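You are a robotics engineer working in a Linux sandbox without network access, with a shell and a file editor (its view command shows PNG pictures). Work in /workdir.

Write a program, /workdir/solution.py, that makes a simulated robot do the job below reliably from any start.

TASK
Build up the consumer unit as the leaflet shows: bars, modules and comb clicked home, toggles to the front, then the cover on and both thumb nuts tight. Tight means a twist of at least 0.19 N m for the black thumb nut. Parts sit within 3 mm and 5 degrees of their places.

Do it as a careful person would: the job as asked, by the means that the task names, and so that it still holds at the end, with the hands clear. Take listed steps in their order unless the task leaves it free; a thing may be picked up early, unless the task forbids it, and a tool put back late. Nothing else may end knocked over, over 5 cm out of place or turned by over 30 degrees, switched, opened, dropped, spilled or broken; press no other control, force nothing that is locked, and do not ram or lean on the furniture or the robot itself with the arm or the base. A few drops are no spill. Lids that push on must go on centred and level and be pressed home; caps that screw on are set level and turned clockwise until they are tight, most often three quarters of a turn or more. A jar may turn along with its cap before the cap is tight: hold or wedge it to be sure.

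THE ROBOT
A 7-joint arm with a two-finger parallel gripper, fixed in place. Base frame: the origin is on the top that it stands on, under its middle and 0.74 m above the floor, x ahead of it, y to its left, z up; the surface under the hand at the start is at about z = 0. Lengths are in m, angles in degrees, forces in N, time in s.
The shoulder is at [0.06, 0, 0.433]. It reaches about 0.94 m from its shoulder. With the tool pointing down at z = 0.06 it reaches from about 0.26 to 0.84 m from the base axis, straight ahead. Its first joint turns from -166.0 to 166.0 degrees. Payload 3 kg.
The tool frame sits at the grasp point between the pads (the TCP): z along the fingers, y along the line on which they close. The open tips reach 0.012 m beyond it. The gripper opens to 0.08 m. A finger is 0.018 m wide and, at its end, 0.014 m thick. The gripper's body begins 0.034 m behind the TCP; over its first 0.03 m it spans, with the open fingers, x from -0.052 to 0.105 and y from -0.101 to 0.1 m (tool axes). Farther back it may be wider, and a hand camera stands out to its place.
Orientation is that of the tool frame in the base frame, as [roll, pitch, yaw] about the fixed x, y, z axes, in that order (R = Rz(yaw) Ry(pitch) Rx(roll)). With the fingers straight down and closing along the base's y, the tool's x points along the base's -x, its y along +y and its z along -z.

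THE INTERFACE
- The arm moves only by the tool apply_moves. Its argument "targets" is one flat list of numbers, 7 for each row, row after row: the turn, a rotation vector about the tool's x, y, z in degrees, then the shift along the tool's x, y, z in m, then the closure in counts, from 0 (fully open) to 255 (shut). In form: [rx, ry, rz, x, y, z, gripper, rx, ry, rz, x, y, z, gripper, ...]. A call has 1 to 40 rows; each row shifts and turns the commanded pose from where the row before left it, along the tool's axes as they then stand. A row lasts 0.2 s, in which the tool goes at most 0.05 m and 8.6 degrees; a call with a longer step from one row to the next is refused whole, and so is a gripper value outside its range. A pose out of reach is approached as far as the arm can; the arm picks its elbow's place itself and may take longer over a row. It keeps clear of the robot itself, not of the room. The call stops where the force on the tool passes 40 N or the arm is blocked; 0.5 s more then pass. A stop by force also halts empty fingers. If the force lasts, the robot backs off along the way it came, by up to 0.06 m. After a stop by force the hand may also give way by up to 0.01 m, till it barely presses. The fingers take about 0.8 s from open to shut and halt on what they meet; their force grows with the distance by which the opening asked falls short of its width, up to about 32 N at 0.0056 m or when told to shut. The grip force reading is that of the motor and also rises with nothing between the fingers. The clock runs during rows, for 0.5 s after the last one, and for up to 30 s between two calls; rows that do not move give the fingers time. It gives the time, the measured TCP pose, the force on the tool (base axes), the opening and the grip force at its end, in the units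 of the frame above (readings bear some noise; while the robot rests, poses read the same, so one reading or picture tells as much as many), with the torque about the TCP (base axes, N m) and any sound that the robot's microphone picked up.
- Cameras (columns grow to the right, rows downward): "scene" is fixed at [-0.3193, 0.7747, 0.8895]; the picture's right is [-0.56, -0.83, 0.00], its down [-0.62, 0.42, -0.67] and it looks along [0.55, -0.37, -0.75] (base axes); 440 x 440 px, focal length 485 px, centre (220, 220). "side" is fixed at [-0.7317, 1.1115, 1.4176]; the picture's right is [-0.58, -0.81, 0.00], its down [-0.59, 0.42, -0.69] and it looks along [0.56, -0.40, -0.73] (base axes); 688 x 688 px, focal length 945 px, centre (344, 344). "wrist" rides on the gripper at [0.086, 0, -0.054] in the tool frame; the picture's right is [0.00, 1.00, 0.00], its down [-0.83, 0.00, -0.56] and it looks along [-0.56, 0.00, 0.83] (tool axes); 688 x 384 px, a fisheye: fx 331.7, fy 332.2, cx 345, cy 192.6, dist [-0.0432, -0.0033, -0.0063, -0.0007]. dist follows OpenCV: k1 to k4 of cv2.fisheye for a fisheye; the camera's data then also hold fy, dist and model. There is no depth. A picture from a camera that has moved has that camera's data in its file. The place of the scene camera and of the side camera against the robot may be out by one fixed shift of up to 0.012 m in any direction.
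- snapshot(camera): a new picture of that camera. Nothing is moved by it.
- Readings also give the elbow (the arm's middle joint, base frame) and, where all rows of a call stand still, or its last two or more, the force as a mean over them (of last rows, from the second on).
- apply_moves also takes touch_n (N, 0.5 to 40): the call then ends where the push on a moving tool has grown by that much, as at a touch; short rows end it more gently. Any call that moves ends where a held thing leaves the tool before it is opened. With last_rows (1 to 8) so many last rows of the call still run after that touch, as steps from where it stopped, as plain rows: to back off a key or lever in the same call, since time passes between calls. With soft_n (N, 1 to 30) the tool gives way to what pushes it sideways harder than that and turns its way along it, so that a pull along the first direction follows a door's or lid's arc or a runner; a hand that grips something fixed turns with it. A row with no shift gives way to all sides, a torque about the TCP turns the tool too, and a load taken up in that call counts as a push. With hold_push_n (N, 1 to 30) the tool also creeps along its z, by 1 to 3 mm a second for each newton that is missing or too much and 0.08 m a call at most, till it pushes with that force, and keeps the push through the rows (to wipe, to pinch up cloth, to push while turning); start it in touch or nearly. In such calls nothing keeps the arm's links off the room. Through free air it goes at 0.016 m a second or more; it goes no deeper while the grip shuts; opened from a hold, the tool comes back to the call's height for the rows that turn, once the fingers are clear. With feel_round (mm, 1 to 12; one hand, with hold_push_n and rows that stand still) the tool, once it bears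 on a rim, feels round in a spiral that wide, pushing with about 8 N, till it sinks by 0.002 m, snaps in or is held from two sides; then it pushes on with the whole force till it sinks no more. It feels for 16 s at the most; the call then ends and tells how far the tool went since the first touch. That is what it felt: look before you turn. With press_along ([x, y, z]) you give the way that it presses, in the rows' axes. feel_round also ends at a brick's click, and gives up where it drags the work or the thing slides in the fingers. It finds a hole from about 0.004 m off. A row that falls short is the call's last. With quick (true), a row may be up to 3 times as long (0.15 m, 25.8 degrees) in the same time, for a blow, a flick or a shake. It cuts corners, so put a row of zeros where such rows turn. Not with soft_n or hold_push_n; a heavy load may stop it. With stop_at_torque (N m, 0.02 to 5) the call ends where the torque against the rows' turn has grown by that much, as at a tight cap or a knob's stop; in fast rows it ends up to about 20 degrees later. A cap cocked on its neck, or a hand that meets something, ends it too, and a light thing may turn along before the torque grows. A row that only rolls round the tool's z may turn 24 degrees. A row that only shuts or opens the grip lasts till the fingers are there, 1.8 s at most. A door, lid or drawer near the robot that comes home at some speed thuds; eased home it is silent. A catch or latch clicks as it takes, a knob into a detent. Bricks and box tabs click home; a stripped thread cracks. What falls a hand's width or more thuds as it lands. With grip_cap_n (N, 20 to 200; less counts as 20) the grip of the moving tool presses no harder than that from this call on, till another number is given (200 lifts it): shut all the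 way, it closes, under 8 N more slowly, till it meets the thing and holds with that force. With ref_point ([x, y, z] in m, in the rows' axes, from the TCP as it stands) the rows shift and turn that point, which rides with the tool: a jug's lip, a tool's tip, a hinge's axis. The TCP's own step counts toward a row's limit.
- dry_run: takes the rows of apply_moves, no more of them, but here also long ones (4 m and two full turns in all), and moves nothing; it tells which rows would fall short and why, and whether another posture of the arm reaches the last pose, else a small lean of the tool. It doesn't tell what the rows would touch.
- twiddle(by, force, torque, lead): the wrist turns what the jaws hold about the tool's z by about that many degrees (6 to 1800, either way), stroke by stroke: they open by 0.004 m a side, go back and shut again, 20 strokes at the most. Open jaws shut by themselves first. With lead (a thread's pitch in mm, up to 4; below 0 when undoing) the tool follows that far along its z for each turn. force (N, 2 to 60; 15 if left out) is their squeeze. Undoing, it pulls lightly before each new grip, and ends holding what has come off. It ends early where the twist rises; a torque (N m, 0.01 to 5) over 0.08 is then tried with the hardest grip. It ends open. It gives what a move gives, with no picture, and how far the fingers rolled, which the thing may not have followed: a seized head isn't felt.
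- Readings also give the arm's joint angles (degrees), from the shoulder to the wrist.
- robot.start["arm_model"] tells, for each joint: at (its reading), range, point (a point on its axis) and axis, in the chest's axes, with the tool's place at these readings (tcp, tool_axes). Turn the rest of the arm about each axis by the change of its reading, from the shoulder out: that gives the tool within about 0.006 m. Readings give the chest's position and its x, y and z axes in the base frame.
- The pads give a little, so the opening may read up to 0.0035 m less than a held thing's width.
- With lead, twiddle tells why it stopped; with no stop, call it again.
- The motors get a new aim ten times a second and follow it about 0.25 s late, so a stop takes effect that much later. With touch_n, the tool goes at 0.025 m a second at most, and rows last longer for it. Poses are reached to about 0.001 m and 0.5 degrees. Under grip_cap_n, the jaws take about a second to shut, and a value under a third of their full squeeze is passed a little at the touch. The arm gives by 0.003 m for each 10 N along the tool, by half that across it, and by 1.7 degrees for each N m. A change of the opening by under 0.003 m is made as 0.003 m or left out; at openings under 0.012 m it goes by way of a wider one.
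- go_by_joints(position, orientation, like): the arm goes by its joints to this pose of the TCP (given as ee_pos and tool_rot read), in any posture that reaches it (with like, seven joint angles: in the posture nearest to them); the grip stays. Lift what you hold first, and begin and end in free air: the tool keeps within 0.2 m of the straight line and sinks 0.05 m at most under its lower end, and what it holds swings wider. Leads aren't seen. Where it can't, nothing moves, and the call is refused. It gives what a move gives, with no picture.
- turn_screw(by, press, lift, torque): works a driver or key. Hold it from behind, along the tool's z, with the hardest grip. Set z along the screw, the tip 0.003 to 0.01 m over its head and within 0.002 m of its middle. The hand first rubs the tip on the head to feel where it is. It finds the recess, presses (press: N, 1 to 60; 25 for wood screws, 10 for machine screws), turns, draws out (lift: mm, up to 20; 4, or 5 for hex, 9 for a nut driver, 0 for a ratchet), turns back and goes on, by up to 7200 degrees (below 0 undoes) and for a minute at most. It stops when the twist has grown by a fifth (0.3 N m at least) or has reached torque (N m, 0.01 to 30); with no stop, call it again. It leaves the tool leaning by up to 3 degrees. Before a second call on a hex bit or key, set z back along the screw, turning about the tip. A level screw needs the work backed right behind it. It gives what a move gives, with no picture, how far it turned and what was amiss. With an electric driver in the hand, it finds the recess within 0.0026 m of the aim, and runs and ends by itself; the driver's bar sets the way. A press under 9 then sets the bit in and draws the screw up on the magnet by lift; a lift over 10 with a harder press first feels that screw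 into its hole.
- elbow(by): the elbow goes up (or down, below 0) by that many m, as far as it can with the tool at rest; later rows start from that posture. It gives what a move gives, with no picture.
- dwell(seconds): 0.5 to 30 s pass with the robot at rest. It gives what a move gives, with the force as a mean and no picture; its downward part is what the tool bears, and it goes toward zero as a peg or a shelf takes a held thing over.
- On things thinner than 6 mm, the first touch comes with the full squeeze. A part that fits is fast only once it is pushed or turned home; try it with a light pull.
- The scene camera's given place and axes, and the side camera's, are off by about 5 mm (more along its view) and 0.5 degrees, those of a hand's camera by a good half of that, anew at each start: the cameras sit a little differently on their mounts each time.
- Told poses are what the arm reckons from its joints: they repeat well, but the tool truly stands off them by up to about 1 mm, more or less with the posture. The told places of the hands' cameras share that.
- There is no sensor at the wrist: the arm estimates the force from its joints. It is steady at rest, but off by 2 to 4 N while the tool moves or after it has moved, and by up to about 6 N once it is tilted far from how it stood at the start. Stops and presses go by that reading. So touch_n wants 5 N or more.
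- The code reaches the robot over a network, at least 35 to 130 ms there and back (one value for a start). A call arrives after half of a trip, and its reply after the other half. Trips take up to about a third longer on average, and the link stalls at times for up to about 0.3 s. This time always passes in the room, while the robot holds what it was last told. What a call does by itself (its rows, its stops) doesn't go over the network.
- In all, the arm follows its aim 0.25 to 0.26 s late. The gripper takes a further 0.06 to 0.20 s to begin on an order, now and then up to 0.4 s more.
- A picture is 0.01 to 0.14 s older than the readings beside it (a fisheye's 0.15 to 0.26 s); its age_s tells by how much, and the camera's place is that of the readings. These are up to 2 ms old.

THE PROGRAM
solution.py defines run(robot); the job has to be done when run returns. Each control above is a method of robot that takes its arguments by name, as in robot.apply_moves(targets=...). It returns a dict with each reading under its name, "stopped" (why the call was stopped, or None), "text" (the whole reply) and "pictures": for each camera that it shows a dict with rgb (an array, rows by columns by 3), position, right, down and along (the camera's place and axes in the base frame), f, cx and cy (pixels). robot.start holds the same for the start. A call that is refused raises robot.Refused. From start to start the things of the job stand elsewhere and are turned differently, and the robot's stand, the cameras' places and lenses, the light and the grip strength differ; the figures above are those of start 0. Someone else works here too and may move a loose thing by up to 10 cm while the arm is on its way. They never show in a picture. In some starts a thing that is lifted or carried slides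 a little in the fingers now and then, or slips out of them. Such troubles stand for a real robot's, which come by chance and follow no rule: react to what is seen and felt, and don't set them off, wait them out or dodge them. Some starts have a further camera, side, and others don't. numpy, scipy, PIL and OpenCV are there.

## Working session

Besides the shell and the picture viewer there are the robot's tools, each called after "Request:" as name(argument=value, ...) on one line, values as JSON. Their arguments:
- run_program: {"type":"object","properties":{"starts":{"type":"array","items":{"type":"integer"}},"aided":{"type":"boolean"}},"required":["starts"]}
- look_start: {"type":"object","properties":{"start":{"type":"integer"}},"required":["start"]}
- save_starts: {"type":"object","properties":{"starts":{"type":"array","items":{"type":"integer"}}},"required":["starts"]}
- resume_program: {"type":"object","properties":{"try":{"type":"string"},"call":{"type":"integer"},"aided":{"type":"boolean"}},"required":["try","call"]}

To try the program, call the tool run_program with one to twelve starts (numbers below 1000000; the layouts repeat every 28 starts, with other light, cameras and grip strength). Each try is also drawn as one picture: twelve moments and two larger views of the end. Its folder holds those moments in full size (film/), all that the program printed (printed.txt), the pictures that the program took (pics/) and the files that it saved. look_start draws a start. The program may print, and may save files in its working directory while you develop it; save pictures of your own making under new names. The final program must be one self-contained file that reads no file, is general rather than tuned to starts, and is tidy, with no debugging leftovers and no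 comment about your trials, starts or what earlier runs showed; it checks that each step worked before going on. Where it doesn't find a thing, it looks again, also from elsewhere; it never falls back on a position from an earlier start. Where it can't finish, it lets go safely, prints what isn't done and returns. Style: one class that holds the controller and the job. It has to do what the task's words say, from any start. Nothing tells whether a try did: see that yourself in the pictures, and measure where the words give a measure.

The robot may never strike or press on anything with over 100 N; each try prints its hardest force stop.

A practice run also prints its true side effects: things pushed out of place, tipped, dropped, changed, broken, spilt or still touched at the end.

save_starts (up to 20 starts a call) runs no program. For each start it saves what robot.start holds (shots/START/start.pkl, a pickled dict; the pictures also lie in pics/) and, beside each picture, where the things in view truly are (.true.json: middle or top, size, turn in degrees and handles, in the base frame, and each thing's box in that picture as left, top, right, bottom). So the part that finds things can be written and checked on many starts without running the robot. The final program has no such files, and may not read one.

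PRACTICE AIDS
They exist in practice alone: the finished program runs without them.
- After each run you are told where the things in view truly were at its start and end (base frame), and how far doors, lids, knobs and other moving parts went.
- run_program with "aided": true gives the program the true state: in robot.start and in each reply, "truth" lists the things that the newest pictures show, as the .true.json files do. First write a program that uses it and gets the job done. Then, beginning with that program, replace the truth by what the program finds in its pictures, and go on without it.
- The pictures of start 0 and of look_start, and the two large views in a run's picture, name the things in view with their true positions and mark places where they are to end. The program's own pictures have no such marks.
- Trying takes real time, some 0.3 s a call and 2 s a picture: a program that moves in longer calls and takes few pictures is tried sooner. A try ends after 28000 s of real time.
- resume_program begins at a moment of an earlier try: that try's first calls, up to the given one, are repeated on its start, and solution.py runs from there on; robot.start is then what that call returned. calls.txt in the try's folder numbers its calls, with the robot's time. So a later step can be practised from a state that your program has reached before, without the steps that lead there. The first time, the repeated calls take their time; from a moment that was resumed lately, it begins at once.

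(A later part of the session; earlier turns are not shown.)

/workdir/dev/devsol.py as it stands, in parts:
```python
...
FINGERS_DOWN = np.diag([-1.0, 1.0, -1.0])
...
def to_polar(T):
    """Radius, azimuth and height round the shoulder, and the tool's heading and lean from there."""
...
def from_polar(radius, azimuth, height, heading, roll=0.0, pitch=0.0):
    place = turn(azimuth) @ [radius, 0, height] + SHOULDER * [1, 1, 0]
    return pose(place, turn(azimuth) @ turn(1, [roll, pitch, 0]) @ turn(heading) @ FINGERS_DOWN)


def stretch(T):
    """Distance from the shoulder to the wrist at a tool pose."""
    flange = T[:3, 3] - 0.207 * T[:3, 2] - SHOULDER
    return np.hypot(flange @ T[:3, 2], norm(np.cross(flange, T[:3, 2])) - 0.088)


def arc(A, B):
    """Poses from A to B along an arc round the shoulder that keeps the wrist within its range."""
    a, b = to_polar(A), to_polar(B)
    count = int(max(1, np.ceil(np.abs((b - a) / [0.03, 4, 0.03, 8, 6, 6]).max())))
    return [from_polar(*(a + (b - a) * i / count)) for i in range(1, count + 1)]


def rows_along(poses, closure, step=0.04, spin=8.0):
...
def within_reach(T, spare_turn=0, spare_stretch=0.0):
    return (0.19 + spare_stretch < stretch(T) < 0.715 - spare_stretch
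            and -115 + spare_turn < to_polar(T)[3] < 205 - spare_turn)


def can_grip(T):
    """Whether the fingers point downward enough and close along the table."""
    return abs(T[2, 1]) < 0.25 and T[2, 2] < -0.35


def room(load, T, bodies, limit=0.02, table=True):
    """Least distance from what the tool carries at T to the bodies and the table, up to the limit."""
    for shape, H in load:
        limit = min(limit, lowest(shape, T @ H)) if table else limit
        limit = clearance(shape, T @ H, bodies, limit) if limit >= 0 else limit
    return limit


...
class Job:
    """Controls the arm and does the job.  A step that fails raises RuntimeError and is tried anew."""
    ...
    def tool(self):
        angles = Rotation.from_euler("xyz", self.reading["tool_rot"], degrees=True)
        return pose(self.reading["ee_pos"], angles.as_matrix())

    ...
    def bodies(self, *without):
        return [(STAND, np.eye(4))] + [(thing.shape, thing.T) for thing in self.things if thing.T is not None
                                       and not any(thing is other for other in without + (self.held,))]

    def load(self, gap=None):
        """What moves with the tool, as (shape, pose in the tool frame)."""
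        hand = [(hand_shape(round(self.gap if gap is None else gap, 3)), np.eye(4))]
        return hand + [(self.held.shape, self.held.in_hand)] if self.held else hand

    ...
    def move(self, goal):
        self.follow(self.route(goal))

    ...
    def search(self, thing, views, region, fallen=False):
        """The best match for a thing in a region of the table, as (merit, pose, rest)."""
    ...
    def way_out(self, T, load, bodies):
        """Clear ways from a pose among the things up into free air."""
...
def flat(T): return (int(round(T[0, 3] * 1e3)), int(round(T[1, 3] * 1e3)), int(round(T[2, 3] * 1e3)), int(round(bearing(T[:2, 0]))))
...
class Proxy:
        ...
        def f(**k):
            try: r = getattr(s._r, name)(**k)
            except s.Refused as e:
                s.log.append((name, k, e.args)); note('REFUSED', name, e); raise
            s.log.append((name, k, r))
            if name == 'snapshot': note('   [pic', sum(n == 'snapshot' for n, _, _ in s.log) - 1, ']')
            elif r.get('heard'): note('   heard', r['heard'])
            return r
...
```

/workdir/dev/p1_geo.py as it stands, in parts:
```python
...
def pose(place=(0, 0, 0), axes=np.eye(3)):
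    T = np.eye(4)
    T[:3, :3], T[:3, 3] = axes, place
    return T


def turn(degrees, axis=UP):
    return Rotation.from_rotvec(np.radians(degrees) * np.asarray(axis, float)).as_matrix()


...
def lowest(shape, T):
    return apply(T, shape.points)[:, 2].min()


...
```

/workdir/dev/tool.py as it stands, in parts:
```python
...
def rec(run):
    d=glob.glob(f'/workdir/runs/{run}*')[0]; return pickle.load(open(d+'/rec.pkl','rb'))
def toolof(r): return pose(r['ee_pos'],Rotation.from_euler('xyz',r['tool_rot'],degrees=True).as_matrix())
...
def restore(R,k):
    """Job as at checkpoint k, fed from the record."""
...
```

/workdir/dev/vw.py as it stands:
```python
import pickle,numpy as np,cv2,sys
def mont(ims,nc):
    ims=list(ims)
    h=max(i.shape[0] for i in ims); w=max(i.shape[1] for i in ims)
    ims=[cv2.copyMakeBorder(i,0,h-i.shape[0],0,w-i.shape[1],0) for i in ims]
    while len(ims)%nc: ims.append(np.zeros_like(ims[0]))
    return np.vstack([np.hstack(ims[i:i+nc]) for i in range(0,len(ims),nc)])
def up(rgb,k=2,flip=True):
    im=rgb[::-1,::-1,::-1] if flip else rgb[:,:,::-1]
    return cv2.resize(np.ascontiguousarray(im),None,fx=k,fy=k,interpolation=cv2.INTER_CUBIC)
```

Request:
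run_program(starts=[12,0,2,19], aided=true)

```text
start 12: the program ran to its end; ended at 599 s after 345 calls; force stops 0; side effects: none; picture: runs/018_start12/film.png
truly, at the start (base frame, m): consumer unit middle [0.466, -0.059, 0.045], turned -134.0 degrees; white front cover middle [0.232, -0.355, 0.031], turned -35.0 degrees; main isolator middle [0.693, 0.062, 0.037], turned -153.0 degrees; trip module middle [0.749, 0.131, 0.037], turned -129.0 degrees; blue breaker middle [0.597, 0.146, 0.037], turned -152.0 degrees; blue breaker middle [0.487, 0.288, 0.037], turned -160.0 degrees; yellow breaker middle [0.576, 0.23, 0.037], turned -135.0 degrees; green breaker middle [0.606, 0.29, 0.037], turned -166.0 degrees; yellow breaker middle [0.518, 0.35, 0.037], turned -133.0 degrees; green breaker middle [0.676, 0.214, 0.037], turned -116.0 degrees; blank module middle [0.677, 0.341, 0.033], turned -150.0 degrees; blue neutral bar middle [0.349, 0.188, 0.013], turned -112.0 degrees; green earth bar middle [0.396, 0.069, 0.013], turned -147.0 degrees; orange busbar comb middle [0.241, 0.076, 0.02], turned -134.0 degrees; black thumb nut middle [0.216, -0.117, 0.008], turned -125.0 degrees; black thumb nut middle [0.351, -0.279, 0.008], turned -132.0 degrees
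truly, at the end (base frame, m): consumer unit middle [0.466, -0.059, 0.045], turned -134.0 degrees; white front cover middle [0.466, -0.06, 0.062], turned 46.0 degrees; main isolator middle [0.529, 0.006, 0.062], turned -134.0 degrees; trip module middle [0.501, -0.023, 0.062], turned -135.0 degrees; blue breaker middle [0.467, -0.059, 0.062], turned -134.0 degrees; blue breaker middle [0.481, -0.045, 0.062], turned -134.0 degrees; yellow breaker middle [0.452, -0.074, 0.062], turned -134.0 degrees; green breaker middle [0.439, -0.088, 0.062], turned -134.0 degrees; yellow breaker middle [0.424, -0.102, 0.062], turned -134.0 degrees; green breaker middle [0.41, -0.116, 0.062], turned -134.0 degrees; blank module middle [0.396, -0.131, 0.058], turned -134.0 degrees; blue neutral bar middle [0.551, -0.058, 0.043], turned -134.0 degrees; green earth bar middle [0.467, -0.144, 0.043], turned -134.0 degrees; orange busbar comb middle [0.419, -0.041, 0.05], turned -134.0 degrees; black thumb nut middle [0.216, -0.117, 0.008], turned -125.0 degrees; black thumb nut middle [0.571, 0.048, 0.088], turned 46.0 degrees
Setback: the hand stopped 1 mm and 151 degrees short.
Stopped: the hand stopped 45 mm and 0 degrees short. Not fitted: thumb nut, thumb nut.
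Traceback (most recent call last):
  File "solution.py", line 1308, in run
    try: Job(p).run()
         ~~~~~~~~~~^^
  File "solution.py", line 1273, in run
    self.follow([shifted(self.tool, UP * max(0, 0.3 - self.tool[2, 3]))])
    ~~~~~~~~~~~^^^^^^^^^^^^^^^^^^^^^^^^^^^^^^^^^^^^^^^^^^^^^^^^^^^^^^^^^^
  File "solution.py", line 807, in follow
    raise RuntimeError(f"the hand stopped {distance * 1000:.0f} mm and {angle:.0f} degrees short")
RuntimeError: the hand stopped 172 mm and 1 degrees short

time 599.4 calls 345 cpu 88

start 0: the program ran to its end; ended at 576 s after 335 calls; force stops 0; side effects: none; picture: runs/018_start0/film.png
truly, at the start (base frame, m): consumer unit middle [0.334, 0.3, 0.045], turned -94.0 degrees; white front cover middle [0.375, -0.052, 0.031], turned 1.0 degrees; main isolator middle [0.362, 0.546, 0.037], turned -98.0 degrees; trip module middle [0.412, 0.609, 0.037], turned -92.0 degrees; blue breaker middle [0.216, 0.532, 0.037], turned -91.0 degrees; blue breaker middle [0.141, 0.636, 0.037], turned -105.0 degrees; yellow breaker middle [0.248, 0.583, 0.037], turned -84.0 degrees; green breaker middle [0.243, 0.671, 0.037], turned -110.0 degrees; yellow breaker middle [0.167, 0.733, 0.037], turned -77.0 degrees; green breaker middle [0.424, 0.662, 0.037], turned -92.0 degrees; blank module middle [0.347, 0.751, 0.033], turned -59.0 degrees; blue neutral bar middle [0.181, 0.438, 0.013], turned -76.0 degrees; green earth bar middle [0.159, 0.312, 0.013], turned -105.0 degrees; orange busbar comb middle [0.17, 0.162, 0.02], turned -95.0 degrees; black thumb nut middle [0.296, 0.074, 0.008], turned -91.0 degrees; black thumb nut middle [0.441, 0.078, 0.008], turned -78.0 degrees
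truly, at the end (base frame, m): consumer unit middle [0.334, 0.3, 0.045], turned -94.0 degrees; white front cover middle [0.375, -0.052, 0.031], turned 1.0 degrees; main isolator middle [0.341, 0.39, 0.062], turned -94.0 degrees; trip module middle [0.338, 0.351, 0.062], turned -94.0 degrees; blue breaker middle [0.337, 0.32, 0.062], turned -94.0 degrees; blue breaker middle [0.335, 0.3, 0.062], turned -94.0 degrees; yellow breaker middle [0.333, 0.28, 0.062], turned -94.0 degrees; green breaker middle [0.332, 0.261, 0.062], turned -94.0 degrees; yellow breaker middle [0.33, 0.24, 0.062], turned -94.0 degrees; green breaker middle [0.329, 0.221, 0.062], turned -94.0 degrees; blank module middle [0.327, 0.201, 0.058], turned -94.0 degrees; blue neutral bar middle [0.399, 0.355, 0.043], turned -95.0 degrees; green earth bar middle [0.389, 0.236, 0.043], turned 85.0 degrees; orange busbar comb middle [0.17, 0.162, 0.02], turned -95.0 degrees; black thumb nut middle [0.296, 0.074, 0.008], turned -91.0 degrees; black thumb nut middle [0.441, 0.078, 0.008], turned -78.0 degrees
Setback: the hand cannot get at the comb.
Setback: the hand cannot get at the comb.
Setback: the hand cannot get at the comb.
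Setback: the hand cannot get at the comb.
Setback: the hand cannot get at the comb.
Stopped: the comb could not be fitted. Not fitted: comb, cover, thumb nut, thumb nut.
time 576.4 calls 335 cpu 89

start 2: the program ran to its end; ended at 715 s after 376 calls; force stops 1, the hardest at 40 N; side effects: none; picture: runs/018_start2/film.png
truly, at the start (base frame, m): consumer unit middle [0.452, -0.044, 0.045], turned -142.0 degrees; white front cover middle [0.157, -0.266, 0.031], turned -42.0 degrees; main isolator middle [0.624, 0.117, 0.037], turned -131.0 degrees; trip module middle [0.734, 0.049, 0.037], turned -136.0 degrees; blue breaker middle [0.552, 0.192, 0.037], turned -145.0 degrees; blue breaker middle [0.536, 0.358, 0.037], turned -145.0 degrees; yellow breaker middle [0.603, 0.215, 0.037], turned -139.0 degrees; green breaker middle [0.459, 0.275, 0.037], turned -121.0 degrees; yellow breaker middle [0.627, 0.284, 0.037], turned -112.0 degrees; green breaker middle [0.718, 0.224, 0.037], turned -140.0 degrees; blank module middle [0.842, 0.172, 0.033], turned -141.0 degrees; blue neutral bar middle [0.384, 0.222, 0.013], turned -162.0 degrees; green earth bar middle [0.27, 0.071, 0.013], turned -135.0 degrees; orange busbar comb middle [0.267, 0.001, 0.02], turned -131.0 degrees; black thumb nut middle [0.178, -0.074, 0.008], turned -133.0 degrees; black thumb nut middle [0.299, -0.237, 0.008], turned -131.0 degrees
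truly, at the end (base frame, m): consumer unit middle [0.452, -0.044, 0.045], turned -142.0 degrees; white front cover middle [0.157, -0.266, 0.031], turned -42.0 degrees; main isolator middle [0.523, 0.011, 0.062], turned -142.0 degrees; trip module middle [0.492, -0.014, 0.062], turned -142.0 degrees; blue breaker middle [0.468, -0.033, 0.062], turned -142.0 degrees; blue breaker middle [0.452, -0.045, 0.062], turned -142.0 degrees; yellow breaker middle [0.436, -0.057, 0.062], turned -142.0 degrees; green breaker middle [0.421, -0.069, 0.062], turned -142.0 degrees; yellow breaker middle [0.405, -0.082, 0.062], turned -142.0 degrees; green breaker middle [0.389, -0.094, 0.062], turned -142.0 degrees; blank module middle [0.373, -0.106, 0.058], turned -142.0 degrees; blue neutral bar middle [0.536, -0.055, 0.043], turned -142.0 degrees; green earth bar middle [0.441, -0.129, 0.043], turned -142.0 degrees; orange busbar comb middle [0.407, -0.02, 0.05], turned -142.0 degrees; black thumb nut middle [0.178, -0.074, 0.008], turned -133.0 degrees; black thumb nut middle [0.299, -0.237, 0.008], turned -131.0 degrees
Setback: the fingers closed to 0 mm on the neutral bar.
Setback: the hand cannot get at the cover.
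Setback: the hand cannot get at the cover.
Setback: the hand cannot get at the cover.
Setback: the hand cannot get at the cover.
Setback: the hand cannot get at the cover.
Stopped: the cover could not be fitted. Not fitted: cover, thumb nut, thumb nut.
time 715.0 calls 376 cpu 94

start 19: the program ran to its end; ended at 627 s after 363 calls; force stops 0; side effects: none; picture: runs/018_start19/film.png
truly, at the start (base frame, m): consumer unit middle [0.325, 0.295, 0.045], turned -88.0 degrees; white front cover middle [0.339, -0.102, 0.031], turned 9.0 degrees; main isolator middle [0.353, 0.543, 0.037], turned -83.0 degrees; trip module middle [0.348, 0.619, 0.037], turned -79.0 degrees; blue breaker middle [0.108, 0.441, 0.037], turned -102.0 degrees; blue breaker middle [0.194, 0.683, 0.037], turned -92.0 degrees; yellow breaker middle [0.219, 0.559, 0.037], turned -108.0 degrees; green breaker middle [0.165, 0.622, 0.037], turned -74.0 degrees; yellow breaker middle [0.232, 0.733, 0.037], turned -71.0 degrees; green breaker middle [0.481, 0.667, 0.037], turned -112.0 degrees; blank module middle [0.395, 0.739, 0.033], turned -72.0 degrees; blue neutral bar middle [0.137, 0.357, 0.013], turned -83.0 degrees; green earth bar middle [0.182, 0.381, 0.013], turned -95.0 degrees; orange busbar comb middle [0.174, 0.209, 0.02], turned -88.0 degrees; black thumb nut middle [0.158, 0.075, 0.008], turned -120.0 degrees; black thumb nut middle [0.459, 0.073, 0.008], turned -81.0 degrees
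truly, at the end (base frame, m): consumer unit middle [0.324, 0.295, 0.045], turned -88.0 degrees; white front cover middle [0.325, 0.295, 0.062], turned 92.0 degrees; main isolator middle [0.321, 0.385, 0.062], turned -88.0 degrees; trip module middle [0.322, 0.345, 0.062], turned -88.0 degrees; blue breaker middle [0.324, 0.315, 0.062], turned -88.0 degrees; blue breaker middle [0.325, 0.295, 0.062], turned -88.0 degrees; yellow breaker middle [0.325, 0.275, 0.062], turned -88.0 degrees; green breaker middle [0.326, 0.255, 0.062], turned -88.0 degrees; yellow breaker middle [0.326, 0.235, 0.062], turned -88.0 degrees; green breaker middle [0.327, 0.215, 0.062], turned -88.0 degrees; blank module middle [0.328, 0.195, 0.058], turned -88.0 degrees; blue neutral bar middle [0.382, 0.357, 0.043], turned -88.0 degrees; green earth bar middle [0.386, 0.237, 0.043], turned -88.0 degrees; orange busbar comb middle [0.278, 0.273, 0.05], turned -88.0 degrees; black thumb nut middle [0.158, 0.075, 0.008], turned -120.0 degrees; black thumb nut middle [0.319, 0.445, 0.088], turned 97.0 degrees
Setback: the hand stopped 2 mm and 159 degrees short.
Stopped: the hand stopped 48 mm and 1 degrees short. Not fitted: thumb nut, thumb nut.
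Traceback (most recent call last):
  File "solution.py", line 1308, in run
    try: Job(p).run()
         ~~~~~~~~~~^^
  File "solution.py", line 1273, in run
    self.follow([shifted(self.tool, UP * max(0, 0.3 - self.tool[2, 3]))])
    ~~~~~~~~~~~^^^^^^^^^^^^^^^^^^^^^^^^^^^^^^^^^^^^^^^^^^^^^^^^^^^^^^^^^^
  File "solution.py", line 807, in follow
    raise RuntimeError(f"the hand stopped {distance * 1000:.0f} mm and {angle:.0f} degrees short")
RuntimeError: the hand stopped 188 mm and 0 degrees short

time 626.9 calls 363 cpu 85
```

```bash
cd /workdir; for s in 12 19; do echo "#### $s"; grep -v '\[pic' runs/018_start$s/notes.txt | awk '/== thumb/{f=1} f' | cut -c1-200 | tr -s ' ' | head -24; done; echo '### 0'; grep -v '\[pic' runs/018_start0/notes.txt | awk '/== comb/{f=1} f' | cut -c1-250 | head -12; echo '### 2'; grep -v '\[pic' runs/018_start2/notes.txt | awk '/== cover/{f=1} f' | cut -c1-250 | head -8; grep -B6 -A3 "over 40\|passed\|40 N" runs/018_start2/notes.txt | cut -c1-200 | head -30;  grep stopped: runs/018_start2/notes.txt | grep -v "changed by"
```

```text
#### 12
== thumb nut (-150, 0, 74.8) 0 537.1 [36.5, 30.6, -40.6, 140.2, 52.7, 24.6, -95.5]
 call 322 cpu 85
 plan thumb nut 0.1 [ 0.4 -43.72 0.01 81.21 -0. 0. ] 0.041 seat
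 search thumb nut [(0.57, (351, -279, 0, 144))]
 plan thumb nut 0.1 [ 0.4 -43.8 0.01 82.8 -0. -0. ] 0.041 seat
 in hand [ 0.06 0.02 -0.11 -0.02 -0.13 0. ] 0.72
 unit [ 0.57 -0.4 -0. 0. -0. -0.25] 0.8
 in hand [ 0.32 0.23 0.25 0.3 -0.29 -0.01] 0.7
 error [-0.7 1.48 0.81 -0.06 -0.4 -0.26] 1.51 unit [-0.65 -0.24 0.33 0.26 -0.23 -0.06]
 in hand [ 0.08 0.48 0.23 0.49 -0.21 -0. ] 0.71
 error [-0.21 0.86 0.13 0.43 -0.64 -0.28] 0.9 unit [-0.51 -0.11 0.31 0.29 -0.22 -0.04]
 in hand [-0.28 -0.15 0.12 0.1 -0.04 0. ] 0.72
 error [ 0.05 -0.47 -0.02 0.34 0.11 0.13] 0.48 unit [-0.61 -0.17 0.37 0.27 -0.21 -0.06]
 stopped: stopped in row 6: the force on the tool changed by as much as was aske [1.5, -2.3, 0.1]
 lowered [-0.07 -0.24 13.67 0.34 0.11 0.13] [1.5, -2.3, 0.1] None
 twiddle 540.0 [ 1.83 0.72 -0.43 -0.17 0.94 -179.7 ] 0.0391
SETBACK the hand stopped 1 mm and 151 degrees short
STOPPED the hand stopped 45 mm and 0 degrees short
Traceback (most recent call last):
 File "solution.py", line 1308, in run
 try: Job(p).run()
 ~~~~~~~~~~^^
 File "solution.py", line 1273, in run
 self.follow([shifted(self.tool, UP * max(0, 0.3 - self.tool[2, 3]))])
#### 19
== thumb nut (-150, 0, 74.8) 0 560.0 [62.1, 20.8, -14.7, 147.0, 22.2, 13.9, -65.0]
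 call 335 cpu 82
 plan thumb nut 0.09 [ 0.41 10.42 0.01 79.58 -0. 0. ] 0.041 seat
 search thumb nut [(0.47, (459, 73, 0, 13))]
 plan thumb nut 0.08 [ 0.41 10.42 0.01 78.08 0. 0. ] 0.041 seat
 in hand [-0.43 -0.66 0.62 -0.97 0.3 0.01] 0.7
 unit [ 0. 0. -0. -0. 0. 0.] 0.0
 in hand [-0.14 -0.18 0.09 -0.24 0.01 -0. ] 0.71
 error [-0.29 -0.66 -0.04 -0.04 0.54 0.24] 0.69 unit [-1. -0.83 0.36 0.43 0.03 -0.54]
 in hand [ 0.27 -0.09 0.03 0.03 -0.13 0. ] 0.72
 error [ 0.51 0.03 -0.04 -0.02 0.39 0.28] 0.54 unit [-1.01 -0.53 0.27 0.41 0.04 -0.57]
 in hand [-0.22 0.17 -0.02 -0.09 0.03 0. ] 0.71
 error [-0. -0.48 0.16 -0.25 -0.23 0.31] 0.52 unit [-1. -0.69 0.33 0.45 0.01 -0.52]
 in hand [-0.25 -0.08 -0.07 0.04 -0.04 -0. ] 0.71
 error [ 0.06 -0.59 0.14 0.19 0.04 -0.26] 0.62 unit [-1.01 -1.04 0.4 0.45 -0. -0.54]
 in hand [ 0.34 -0.02 0.23 0.06 -0.14 0. ] 0.71
 error [-0.46 0.52 -0.05 0.22 -0.08 -0.29] 0.56 unit [-0.83 -0.8 0.32 0.46 0.04 -0.51]
 stopped: stopped in row 6: the force on the tool changed by as much as was aske [-0.5, 1.5, 0.7]
 lowered [ 0.69 0.01 13.84 -0.17 -0.39 0.3 ] [-0.5, 1.5, 0.7] None
 twiddle 540.0 [ 0.81 1.14 1.77 -0. -0.46 -179.7 ] 0.0396
SETBACK the hand stopped 2 mm and 159 degrees short
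STOPPED the hand stopped 48 mm and 1 degrees short
Traceback (most recent call last):
 File "solution.py", line 1308, in run
### 0
== comb (20, -54, 30.5) 0 467.0 [60.3, 14.3, -13.5, 162.7, 37.8, 5.0, -76.0]
   call 273 cpu 72
   dry: would fall short: row 8, 9, 10, 11 (row 8: the arm would meet the robot's body; short by 0.051 m and 0.0 degrees; another posture of the arm reaches the last pose)
   dry: would fall short: row 8, 9, 10, 11 (row 8: the arm would meet the robot's body; short by 0.051 m and 0.0 degrees; another posture of the arm reaches the last pose)
   dry: would fall short: row 8, 9, 10, 11 (row 8: the arm would meet the robot's body; short by 0.05 m and 0.0 degrees; another posture of the arm reaches the last pose)
   dry: would fall short: row 8, 9, 10, 11 (row 8: the arm would meet the robot's body; short by 0.048 m and 0.0 degrees; another posture of the arm reaches the last pose)
   dry: would fall short: row 8, 9, 10, 11 (row 8: the arm would meet the robot's body; short by 0.047 m and 0.0 degrees; another posture of the arm reaches the last pose)
SETBACK the hand cannot get at the comb
== comb (20, -54, 30.5) 1 471.0 [72.3, 7.7, -29.0, 165.5, 22.8, 8.9, -64.5]
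   call 280 cpu 72
  search comb [(0.56, (162, 164, 0, -95)), (0.46, (162, 164, 0, 85)), (0.38, (177, 164, 28, 85))]
   dry: would fall short: row 13, 14, 15, 16 (row 13: the arm would meet the robot's body; short by 0.051 m and 0.0 degrees; another posture of the arm reaches the last pose)
### 2
== cover (0, 0, 30.5) 0 606.5 [57.5, 27.8, -42.9, 154.5, 77.7, 19.3, -6.5]
   call 339 cpu 83
SETBACK the hand cannot get at the cover
== cover (0, 0, 30.5) 1 611.1 [69.9, 18.9, -58.1, 159.9, 59.6, 18.9, 7.4]
   call 341 cpu 84
  search cover [(0.81, (157, -267, 0, -42))]
SETBACK the hand cannot get at the cover
== cover (0, 0, 30.5) 2 631.9 [74.4, 27.6, -142.7, 161.6, 23.7, 43.4, -187.4]
== comb (20, -54, 30.5) 0 573.1 [-15.2, 12.8, -2.7, 166.0, 1.2, 0.9, -56.9]
   call 319 cpu 78
  plan comb 0.3 [  0.2    1.57   0.04 -42.79   0.     0.  ] 0.046 seat
   [pic 82 ]
  search comb [(0.52, (262, 6, 0, -131)), (0.51, (262, 6, 0, -131)), (0.41, (262, 6, 0, 49))]
  plan comb 0.22 [  0.2    1.61   0.04 -42.7   -0.    -0.  ] 0.046 seat
   stopped: stopped in row 1: the force on the tool passed its limit at 40 N (the  [0.0, -1.4, 0.5]
   [pic 83 ]
   in hand [ 0.06  0.64  0.09  0.83  0.02 -0.16] 0.68
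   unit [-0.33 -0.01  0.   -0.   -0.    0.1 ] 0.73
   stopped: stopped in row 1: the force on the tool passed its limit at 40 N (the  [0.0, -1.4, 0.5]
```

```bash
cd /workdir; cat >> dev/tool.py <<'E'
def calls(R,a,b):
    for i,(n,k,r) in enumerate(R['log'][a:b],a):
        if n in('snapshot',): continue
        if n=='dry_run': print(i,'dry',r['text'][:200]); continue
        print(i,n[:5],len(k.get('targets',[]))//7,{a:b for a,b in k.items() if a!='targets'} or '',r['time_s'],(toolof(r)[:3,3]*1e3).round(1),to_polar(toolof(r))[3:].round(1),r['wrist_force'],r['finger_gap'],np.round(r['joint angles']).astype(int),(r['stopped'] or '')[:160],{x:r[x] for x in r if 'reach' in x or 'heard' in x} or '')
E
cat > /tmp/a.py <<'E'
exec(open('/workdir/dev/tool.py').read())
R=rec('018_start12'); calls(R,337,345); print(R['log'][341][2]['text'])
R=rec('018_start2'); calls(R,320,329)
E
python3 /tmp/a.py | tr -s ' ' | cut -c1-400
```

```text
338 apply 12 {'touch_n': 6} 563.7 [571.7 49.2 101. ] [40.1 -0.4 -1. ] [1.5, -2.3, 0.1] 0.0248 [ 45 41 -33 128 54 25 -77] stopped in row 6: the force on the tool changed by as much as was asked; the commanded pose now lies on the row's line, as far along as the tool got 
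339 twidd 0 {'by': 540, 'force': 30, 'torque': 0.3, 'lead': 1.0} 594.5 [569.9 48.4 101.4] [219.9 -1. -1.3] [1.5, -2.1, 0.9] 0.0391 [ 48 42 -36 128 56 26 102] 
340 apply 25 596.0 [571.1 48.9 101.6] [191.7 -0.7 -1.2] [2.5, -2.0, 0.6] 0.0391 [ 76 71 -64 125 88 57 119] {'out of reach, approached as far as the arm can': 'row 4 (row 4: joint 7 at its end (1 is at the shoulder); short by 0.0 m and 3.0 degrees)'}
341 apply 21 596.8 [570.3 48.9 101.5] [191.6 -0.7 -1.1] [1.8, -2.7, 1.7] 0.0391 [ 76 70 -64 125 88 57 119] {'out of reach, approached as far as the arm can': 'row 1 (row 1: joint 7 at its end (1 is at the shoulder); short by 0.0 m and 8.0 degrees)'}
342 apply 1 597.7 [570.3 48.9 101.5] [191.6 -0.7 -1.1] [1.8, -2.6, 1.6] 0.0511 [ 76 70 -64 125 88 57 119] 
343 apply 5 598.6 [570.3 47.7 115.5] [191.8 -0.7 -1.1] [1.9, -1.5, 0.4] 0.0511 [ 78 73 -68 126 89 62 119] {'out of reach, approached as far as the arm can': 'row 1 (row 1: joint 7 at its end (1 is at the shoulder); short by 0.005 m and 0.0 degrees)'}
344 apply 7 599.4 [570.1 48.5 128.1] [192.3 -0.7 -1.1] [1.7, -1.0, 0.2] 0.0511 [ 80 74 -70 126 89 64 119] {'out of reach, approached as far as the arm can': 'row 1 (row 1: joint 7 at its end (1 is at the shoulder); short by 0.024 m and 0.0 degrees)'}
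time_s: 596.8
ee_pos: [0.5703, 0.0489, 0.1015]
tool_rot: [179.1, -0.9, 17.1]
wrist_force: [1.8, -2.7, 1.7]
torque: [0.11, 0.13, 0.13]
finger_gap: 0.0391
grasp_force: 0.0
joint angles: [75.5, 70.4, -64.3, 124.8, 87.6, 57.0, 118.7]
elbow: [0.21, 0.2809, 0.5051]
out of reach, approached as far as the arm can: row 1 (row 1: joint 7 at its end (1 is at the shoulder); short by 0.0 m and 8.0 degrees)
joints allow a turn about the tool's z of: [0.0, -330.0]
chest position: [0.0001, 0.0, 0.433]
chest axes: [[1.0, 0.0, 0.0], [0.0, 1.0, 0.0], [0.0, 0.0, 1.0]]
320 apply 19 579.9 [306.8 6.5 109.6] [-42.8 0.1 -0.1] [-0.4, 0.6, 1.8] 0.0463 [ 57 23 -32 163 106 12 -37] 
322 dry every row is in reach
323 apply 1 581.6 [306.8 6.5 109.7] [-42.8 0.1 -0.1] [-0.4, 0.7, 1.9] 0.0463 [ 57 23 -32 164 106 12 -37] 
324 apply 9 {'touch_n': 12} 586.2 [261.8 5.2 40.3] [-42.8 0.1 -0.1] [0.6, -1.9, 1.1] 0.0463 [ 62 42 -29 159 132 26 -54] 
325 apply 1 587.2 [261.8 5.2 40.4] [-42.9 -0. 0. ] [0.0, -1.4, 0.5] 0.0292 [ 62 42 -28 159 132 26 -54] stopped in row 1: the force on the tool passed its limit at 40 N (the readings are from after the stop); the commanded pose is now the measured one 
326 apply 10 590.3 [330.3 6.5 170.3] [-42.6 -0.3 -0.2] [-2.5, 0.1, -1.5] 0.0292 [109 9 -90 174 55 11 6] 
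327 apply 7 592.4 [403.5 -13.8 141.5] [-50.1 0.2 0.2] [-0.6, 0.9, 1.5] 0.0292 [ 64 24 -51 157 69 20 0] 
```

```bash
cd /workdir; cat > /tmp/a.py <<'E'
exec(open('/workdir/dev/tool.py').read())
def probe(run,name,k):
    R=rec(run); job=restore(R,k); th=[t for t in job.things if t.name==name][0]; print(flat(th.T))
    others=job.bodies(th)
    for grip in th.kind.grips:
        T=th.T@grip.T
        if can_grip(T):
            hand=job.load(grip.width+.008)[:1]
            r=[round(room(hand,T,[b],.02,False)*1e3) for b in others]
            if min(r)>-8 and lowest(hand[0][0],T)>-.003:
                wu=list(job.way_out(T,job.load(grip.width)+[(th.shape,inv(grip.T))],others)); wd=list(job.way_out(T,hand,others+[(th.shape,th.T)]))
                print(grip.width,(grip.T[:3,3]*1e3).round(),to_polar(T)[3:].round(),'str',round(stretch(T),3),within_reach(T),r,round(room(hand,T,[(th.shape,th.T)])*1e3),len(wu),len(wd))
probe('018_start0','comb',11)
probe('018_start2','cover',13)
R=rec('018_start0')
n,k,r=R['log'][273]; last=[r for n,_,r in R['log'][:273] if n=='apply_moves'][-1]; T=toolof(last)
for i,row in enumerate(np.reshape(k['targets'],(-1,7)),1):
    T=T@pose(row[3:6],turn(1,row[:3])); print(i,flat(T),to_polar(T)[3:].round())
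E
python3 /tmp/a.py | tr -s ' ' | cut -c1-200
```

```text
(162, 163, 0, -95)
0.0296 [ 0. 3. 39.] [118. 35. 19.] str 0.28 True [0, -6, 20, 20, 20, 20] 2 5 5
0.0296 [ 0. 3. 39.] [118. 31. 16.] str 0.266 True [-4, -2, 20, 20, 20, 20] 2 5 5
0.0296 [ 0. 2. 39.] [118. 27. 14.] str 0.252 True [-7, -2, 20, 20, 20, 20] 2 8 8
0.0296 [ 0. 4. 38.] [-62. 48. 26.] str 0.33 True [20, -5, 20, 20, 20, 20] 2 3 3
0.0296 [ 0. 4. 38.] [-62. 44. 24.] str 0.313 True [18, -1, 20, 20, 20, 20] 2 6 6
0.0296 [ 0. 4. 39.] [-62. 40. 21.] str 0.296 True [15, 9, 20, 20, 20, 20] 2 6 6
0.0296 [ 0. 3. 39.] [-62. 35. 19.] str 0.28 True [14, 13, 20, 20, 20, 20] 2 6 6
0.0296 [ 0. 3. 39.] [-62. 31. 16.] str 0.266 True [12, 17, 20, 20, 20, 20] 2 8 8
0.0296 [ 0. 2. 39.] [-62. 27. 14.] str 0.252 True [9, 20, 20, 20, 20, 20] 2 8 8
0.0296 [ 0. 2. 40.] [-62. 22. 12.] str 0.241 True [4, 20, 20, 20, 20, 20] 3 8 8
0.0296 [ 0. 2. 40.] [-62. 18. 9.] str 0.231 True [-2, 20, 20, 20, 20, 20] 3 6 8
0.0296 [ 0. 1. 40.] [-62. 13. 7.] str 0.224 True [-5, 20, 20, 20, 20, 20] 4 5 7
(157, -267, 0, -42)
0.0105 [ -4. -55. 56.] [ 37. 30. -40.] str 0.265 True [15, 20, 20, 20, 20] -10 0 0
0.0105 [ -4. -55. 57.] [ 37. 27. -36.] str 0.263 True [20, 20, 20, 20, 20] -17 0 5
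0.0105 [ -3. -55. 57.] [ 37. 24. -32.] str 0.263 True [20, 20, 20, 20, 20] -16 0 5
0.0105 [ -3. -55. 57.] [ 37. 21. -28.] str 0.263 True [20, 20, 20, 20, 20] -9 0 6
0.0105 [ -2. -55. 57.] [ 37. 18. -24.] str 0.263 True [20, 20, 20, 20, 20] -1 0 2
0.0105 [ -2. -55. 58.] [ 37. 15. -20.] str 0.263 True [20, 20, 20, 20, 20] -1 0 2
0.0105 [ -2. -55. 58.] [ 37. 12. -16.] str 0.264 True [20, 20, 20, 20, 20] -1 0 4
0.0105 [ -1. -55. 58.] [ 37. 9. -12.] str 0.266 True [20, 20, 20, 20, 20] 0 0 4
0.0105 [ -1. -55. 58.] [37. 6. -8.] str 0.269 True [20, 20, 20, 20, 20] 0 0 4
0.0105 [ -0. -55. 58.] [37. 3. -4.] str 0.274 True [20, 20, 20, 20, 20] 1 0 4
0.0105 [ 0. -55. 58.] [37. 0. 0.] str 0.281 True [20, 20, 20, 20, 20] 2 0 4
0.0105 [ 0. -55. 58.] [37. -3. 4.] str 0.29 True [20, 20, 20, 20, 20] 1 0 4
0.0105 [ 1. -55. 58.] [37. -6. 8.] str 0.301 True [20, 20, 20, 20, 20] 0 0 4
0.0105 [ 1. -55. 58.] [37. -9. 12.] str 0.314 True [20, 20, 20, 20, 20] 0 0 4
0.0105 [ 2. -55. 58.] [ 37. -12. 16.] str 0.329 True [20, 20, 20, 20, 20] -1 0 4
0.0105 [ 2. -55. 58.] [ 36. -15. 20.] str 0.344 True [20, 20, 20, 20, 20] -1 0 4
0.0105 [ 2. -55. 57.] [ 36. -18. 24.] str 0.361 True [20, 20, 20, 20, 20] -1 0 4
0.0105 [ 3. -55. 57.] [ 36. -21. 28.] str 0.378 True [20, 20, 20, 20, 20] -2 0 4
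0.0105 [ 3. -55. 57.] [ 36. -24. 32.] str 0.396 True [20, 20, 20, 20, 20] -1 0 4
0.0105 [ 4. -55. 57.] [ 36. -27. 36.] str 0.414 True [20, 20, 20, 20, 20] -2 0 4
0.0105 [ 4. -55. 56.] [ 36. -30. 40.] str 0.433 True [20, 20, 20, 20, 20] -1 0 4
0.0105 [ 4. -55. 56.] [ 36. -33. 44.] str 0.451 True [20, 20, 20, 20, 20] -1 0 4
0.0105 [ 4. -55. 56.] [ 36. -35. 48.] str 0.47 True [20, 20, 20, 20, 20] -2 0 4
0.0105 [ 5. -55. 55.] [ 36. -38. 52.] str 0.488 True [20, 20, 20, 20, 20] -1 0 4
0.0105 [ -5. -55. 55.] [217. 39. -52.] str 0.278 False [-4, 20, 20, 20, 20] -1 2 2
0.0105 [ -4. -55. 56.] [217. 36. -48.] str 0.272 False [1, 20, 20, 20, 20] -2 0 0
0.0105 [ -4. -55. 56.] [217. 33. -44.] str 0.267 False [7, 20, 20, 20, 20] -1 0 0
0.0105 [ -4. -55. 56.] [217. 30. -40.] str 0.265 False [15, 20, 20, 20, 20] -2 0 0
0.0105 [ -4. -55. 57.] [217. 27. -36.] str 0.263 False [20, 20, 20, 20, 20] -1 0 0
0.0105 [ -3. -55. 57.] [217. 24. -32.] str 0.263 False [20, 20, 20, 20, 20] -1 0 0
0.0105 [ -3. -55. 57.] [217. 21. -28.] str 0.263 False [20, 20, 20, 20, 20] -1 0 0
0.0105 [ -2. -55. 57.] [217. 18. -24.] str 0.263 False [20, 20, 20, 20, 20] -1 0 0
0.0105 [ -2. -55. 58.] [217. 15. -20.] str 0.263 False [20, 20, 20, 20, 20] -1 0 0
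0.0105 [ -2. -55. 58.] [217. 12. -16.] str 0.264 False [20, 20, 20, 20, 20] -1 0 0
0.0105 [ -1. -55. 58.] [217. 9. -12.] str 0.266 False [20, 20, 20, 20, 20] 0 0 0
0.0105 [ -1. -55. 58.] [217. 6. -8.] str 0.269 False [20, 20, 20, 20, 20] 0 0 0
0.0105 [ -0. -55. 58.] [217. 3. -4.] str 0.274 False [20, 20, 20, 20, 20] 1 0 0
0.0105 [ 0. -55. 58.] [217. 0. 0.] str 0.281 False [20, 20, 20, 20, 20] 2 0 0
0.0105 [ 0. -55. 58.] [217. -3. 4.] str 0.29 False [20, 20, 20, 20, 20] 1 0 0
0.0105 [ 1. -55. 58.] [217. -6. 8.] str 0.301 False [20, 20, 20, 20, 20] 0 0 0
0.0105 [ 1. -55. 58.] [217. -9. 12.] str 0.314 False [20, 20, 20, 20, 20] 0 0 0
0.0105 [ 2. -55. 58.] [217. -12. 16.] str 0.329 False [20, 20, 20, 20, 20] -1 0 0
0.0105 [ 2. -55. 58.] [216. -15. 20.] str 0.344 False [20, 20, 20, 20, 20] -1 0 0
0.0105 [ 2. -55. 57.] [216. -18. 24.] str 0.361 False [20, 20, 20, 20, 20] -1 0 0
0.0105 [ 3. -55. 57.] [216. -21. 28.] str 0.378 False [20, 20, 20, 20, 20] -9 0 2
0.0105 [ 3. -55. 57.] [216. -24. 32.] str 0.396 False [20, 20, 20, 20, 20] -16 0 2
0.0105 [ 4. -55. 57.] [216. -27. 36.] str 0.414 False [20, 20, 20, 20, 20] -17 0 2
0.0105 [ 4. -55. 56.] [216. -30. 40.] str 0.433 False [20, 20, 20, 20, 20] -10 0 0
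0.0105 [-2. 55. 58.] [ 17. 6. -19.] str 0.235 True [-4, 20, 20, 20, 20] -1 1 1
0.0105 [-1. 55. 58.] [ 17. 4. -14.] str 0.233 True [0, 20, 20, 20, 20] 0 0 0
0.0105 [-1. 55. 58.] [ 17. 3. -10.] str 0.233 True [4, 20, 20, 20, 20] 0 0 0
0.0105 [-0. 55. 58.] [17. 1. -5.] str 0.236 True [7, 20, 20, 20, 20] 1 0 4
0.0105 [ 0. 55. 58.] [17. 0. 0.] str 0.243 True [10, 20, 20, 20, 20] 2 0 4
0.0105 [ 0. 55. 58.] [17. -1. 5.] str 0.252 True [16, 20, 20, 20, 20] 1 0 4
0.0105 [ 1. 55. 58.] [17. -3. 10.] str 0.263 True [20, 20, 20, 20, 20] 0 0 4
0.0105 [ 1. 55. 58.] [17. -4. 14.] str 0.277 True [20, 20, 20, 20, 20] 0 0 4
0.0105 [ 2. 55. 58.] [17. -6. 19.] str 0.292 True [20, 20, 20, 20, 20] -1 0 4
0.0105 [ 2. 55. 58.] [17. -7. 24.] str 0.309 True [20, 20, 20, 20, 20] -1 0 4
0.0105 [ 2. 55. 57.] [17. -9. 29.] str 0.327 True [20, 20, 20, 20, 20] -2 0 4
0.0105 [ 3. 55. 57.] [ 17. -10. 33.] str 0.346 True [20, 20, 20, 20, 20] -1 0 4
0.0105 [ 3. 55. 57.] [ 17. -12. 38.] str 0.365 True [20, 20, 20, 20, 20] -1 0 4
0.0105 [ 4. 55. 57.] [ 17. -13. 43.] str 0.385 True [20, 20, 20, 20, 20] -1 0 4
0.0105 [ 4. 55. 56.] [ 17. -15. 48.] str 0.404 True [20, 20, 20, 20, 20] -1 0 4
0.0105 [ 4. 55. 56.] [ 17. -16. 53.] str 0.424 True [20, 20, 20, 20, 20] -1 0 4
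0.0105 [ 4. 55. 56.] [ 17. -17. 57.] str 0.444 True [20, 20, 20, 20, 20] -2 0 4
0.0105 [ 5. 55. 55.] [ 17. -19. 62.] str 0.463 True [20, 20, 20, 20, 20] -1 0 4
0.0105 [-2. 55. 58.] [197. 7. -24.] str 0.239 True [2, 20, 20, 20, 20] -1 0 0
0.0105 [-2. 55. 58.] [197. 6. -19.] str 0.235 True [15, 20, 20, 20, 20] -1 0 0
0.0105 [-1. 55. 58.] [197. 4. -14.] str 0.233 True [20, 20, 20, 20, 20] 0 0 0
0.0105 [-1. 55. 58.] [197. 3. -10.] str 0.233 True [20, 20, 20, 20, 20] 0 0 0
0.0105 [-0. 55. 58.] [197. 1. -5.] str 0.236 True [20, 20, 20, 20, 20] 1 0 4
0.0105 [ 0. 55. 58.] [197. 0. 0.] str 0.243 True [20, 20, 20, 20, 20] 2 0 4
0.0105 [ 0. 55. 58.] [197. -1. 5.] str 0.252 True [20, 20, 20, 20, 20] 1 0 4
0.0105 [ 1. 55. 58.] [197. -3. 10.] str 0.263 True [20, 20, 20, 20, 20] 0 0 4
0.0105 [ 1. 55. 58.] [197. -4. 14.] str 0.277 True [20, 20, 20, 20, 20] 0 0 4
0.0105 [ 2. 55. 58.] [197. -6. 19.] str 0.292 True [20, 20, 20, 20, 20] -1 0 4
0.0105 [ 2. 55. 58.] [197. -7. 24.] str 0.309 True [20, 20, 20, 20, 20] -1 0 4
0.0105 [ 2. 55. 57.] [197. -9. 29.] str 0.327 True [20, 20, 20, 20, 20] -2 0 4
0.0105 [ 3. 55. 57.] [197. -10. 33.] str 0.346 True [20, 20, 20, 20, 20] -9 0 10
0.0105 [ 3. 55. 57.] [197. -12. 38.] str 0.365 True [20, 20, 20, 20, 20] -15 0 10
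0.0105 [ 4. 55. 57.] [197. -13. 43.] str 0.385 True [20, 20, 20, 20, 20] -15 0 4
0.0105 [ 4. 55. 56.] [197. -15. 48.] str 0.404 True [20, 20, 20, 20, 20] -10 0 0
1 (321, 204, 136, -101) [41. 1. 1.]
2 (301, 213, 144, -120) [18. 6. 4.]
3 (281, 221, 152, -139) [-5. 10. 7.]
4 (261, 227, 160, -158) [-28. 15. 10.]
5 (241, 231, 167, -178) [-50. 20. 12.]
6 (234, 232, 170, 175) [-58. 21. 13.]
7 (164, 163, 110, 175) [-62. 22. 12.]
8 (164, 163, 60, 175) [-62. 22. 12.]
9 (164, 163, 40, 175) [-62. 22. 12.]
10 (164, 163, 60, 175) [-62. 22. 12.]
11 (164, 163, 110, 175) [-62. 22. 12.]
12 (234, 232, 170, 175) [-58. 21. 13.]
```

```bash
cd /workdir; cat > solution.py <<'E'
exec(open('/workdir/dev/devsol.py').read())
import re
def run(robot):
    job=Job(robot); job.move(from_polar(.4,25,.25,0)); f=open('map.txt','w')
    for y,z in((.163,.04),(.075,.014),(-.074,.014),(.21,.04)):
        for heading in (180,0,90,-90,135,-135):
            out=[]
            for lean in (0,15,30,45,60,70):
                Rr=turn(lean,[0,1,0])@turn(heading)@FINGERS_DOWN
                a=pose([.36,y,.2],Rr); P=arc(job.tool,a)[:-1:3]+[a,pose([.33,y,z],Rr)]
                n=len(rows_along([job.tool]+P,0,.2,45))
                P+=[pose([x,y,z],Rr) for x in np.arange(.31,.11,-.01)]
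                rows=rows_along([job.tool]+P,0,.2,45)[:40]
                r=robot.dry_run(targets=np.ravel(rows).tolist()); w=r.get('would fall short')
                if not w: out.append('ok'); continue
                m=re.search(r'\(row (\d+): ([^;]*); short by ([\d.]+)',w); k=int(m[1])
                why='B' if 'body' in m[2] else 'S' if 'itself' in m[2] else 'j'+m[2][6] if m[2].startswith('joint') else m[2][:30]
                x=(.31-(k-n-1)*.01+float(m[3]))
                out.append(f"{why}:{x*1000:.0f}" if k>n else f"{why}:early{n-k}")
                if k>n: out[-1]+=f"({room(job.load(.04),pose([x,y,z],Rr),job.bodies(),.1,False)*1000:.0f})"
            print(y,z,heading,out,file=f)
    f.close()
E
```

```text
(no output)
```

Request:
run_program(starts=[0], aided=true)

```text
start 0: the program ran to its end; ended at 11 s after 145 calls; force stops 0; side effects: none; picture: runs/019_start0/film.png
truly, at the start (base frame, m): consumer unit middle [0.334, 0.3, 0.045], turned -94.0 degrees; white front cover middle [0.375, -0.052, 0.031], turned 1.0 degrees; main isolator middle [0.362, 0.546, 0.037], turned -98.0 degrees; trip module middle [0.412, 0.609, 0.037], turned -92.0 degrees; blue breaker middle [0.216, 0.532, 0.037], turned -91.0 degrees; blue breaker middle [0.141, 0.636, 0.037], turned -105.0 degrees; yellow breaker middle [0.248, 0.583, 0.037], turned -84.0 degrees; green breaker middle [0.243, 0.671, 0.037], turned -110.0 degrees; yellow breaker middle [0.167, 0.733, 0.037], turned -77.0 degrees; green breaker middle [0.424, 0.662, 0.037], turned -92.0 degrees; blank module middle [0.347, 0.751, 0.033], turned -59.0 degrees; blue neutral bar middle [0.181, 0.438, 0.013], turned -76.0 degrees; green earth bar middle [0.159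, 0.312, 0.013], turned -105.0 degrees; orange busbar comb middle [0.17, 0.162, 0.02], turned -95.0 degrees; black thumb nut middle [0.296, 0.074, 0.008], turned -91.0 degrees; black thumb nut middle [0.441, 0.078, 0.008], turned -78.0 degrees
truly, at the end (base frame, m): consumer unit middle [0.334, 0.3, 0.045], turned -94.0 degrees; white front cover middle [0.375, -0.052, 0.031], turned 1.0 degrees; main isolator middle [0.362, 0.546, 0.037], turned -98.0 degrees; trip module middle [0.412, 0.609, 0.037], turned -92.0 degrees; blue breaker middle [0.216, 0.532, 0.037], turned -91.0 degrees; blue breaker middle [0.141, 0.636, 0.037], turned -105.0 degrees; yellow breaker middle [0.248, 0.583, 0.037], turned -84.0 degrees; green breaker middle [0.243, 0.671, 0.037], turned -110.0 degrees; yellow breaker middle [0.167, 0.733, 0.037], turned -77.0 degrees; green breaker middle [0.424, 0.662, 0.037], turned -92.0 degrees; blank module middle [0.347, 0.751, 0.033], turned -59.0 degrees; blue neutral bar middle [0.181, 0.438, 0.013], turned -76.0 degrees; green earth bar middle [0.159, 0.312, 0.013], turned -105.0 degrees; orange busbar comb middle [0.17, 0.162, 0.02], turned -95.0 degrees; black thumb nut middle [0.296, 0.074, 0.008], turned -91.0 degrees; black thumb nut middle [0.441, 0.078, 0.008], turned -78.0 degrees
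```

```bash
cd /workdir; cat runs/019_start0/map.txt | tr -d "',"
```

```text
0.163 0.04 180 [j6:207(9) B:188(1) B:168(-6) B:148(-7) B:133(-6) ok]
0.163 0.04 0 [B:253(1) B:156(-5) B:146(-1) B:136(-1) B:128(1) ok]
0.163 0.04 90 [B:250(3) B:232(-2) B:195(6) B:196(23) B:186(14) B:179(10)]
0.163 0.04 -90 [B:249(2) B:232(-2) B:195(6) B:196(23) B:186(14) B:179(10)]
0.163 0.04 135 [B:230(-9) B:214(-6) B:190(3) B:183(16) B:181(13) B:175(9)]
0.163 0.04 -135 [B:229(-7) B:211(-1) B:189(3) B:184(18) B:181(13) B:175(9)]
0.075 0.014 180 [B:200(2) B:190(5) B:171(-2) B:154(-5) B:136(-6) B:124(-6)]
0.075 0.014 0 [B:258(6) B:234(-4) B:205(-4) B:166(-14) B:135(-17) ok]
0.075 0.014 90 [B:251(4) B:235(0) B:215(-1) B:189(3) B:169(10) B:161(15)]
0.075 0.014 -90 [B:249(2) B:235(0) B:215(-1) B:189(3) B:169(10) B:161(15)]
0.075 0.014 135 [B:230(-9) B:215(-8) B:196(-8) B:178(-3) B:156(-1) B:147(5)]
0.075 0.014 -135 [j4:early0 B:220(-3) B:197(-7) B:178(-3) B:156(-1) B:147(5)]
-0.074 0.014 180 [j6:280(82) B:188(3) B:171(-2) B:155(-4) B:136(-6) B:125(-5)]
-0.074 0.014 0 [B:258(6) B:234(-4) B:206(-3) B:156(-20) B:125(-26) ok]
-0.074 0.014 90 [B:252(5) B:235(0) B:215(-1) B:190(4) B:169(10) B:160(14)]
-0.074 0.014 -90 [B:249(2) B:235(0) B:215(-1) B:189(3) B:169(10) B:161(15)]
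-0.074 0.014 135 [j6:284(45) B:214(-8) B:196(-4) B:178(-3) B:156(-1) B:147(5)]
-0.074 0.014 -135 [B:231(-8) B:215(-8) B:197(-7) B:178(-3) B:156(-1) B:147(5)]
0.21 0.04 180 [B:200(2) B:188(1) B:168(-6) B:148(-7) B:133(-6) ok]
0.21 0.04 0 [B:253(1) B:156(-5) B:146(-1) B:136(-1) B:126(-1) ok]
0.21 0.04 90 [B:250(3) B:231(-3) B:195(6) B:196(23) B:186(14) B:179(10)]
0.21 0.04 -90 [B:249(2) B:231(-3) B:195(6) B:196(23) B:186(14) B:179(10)]
0.21 0.04 135 [B:230(-9) B:214(-6) B:189(3) B:183(17) B:181(13) B:175(9)]
0.21 0.04 -135 [B:198(2) B:182(-2) B:166(-5) B:148(-5) B:133(-5) B:124(-6)]
```

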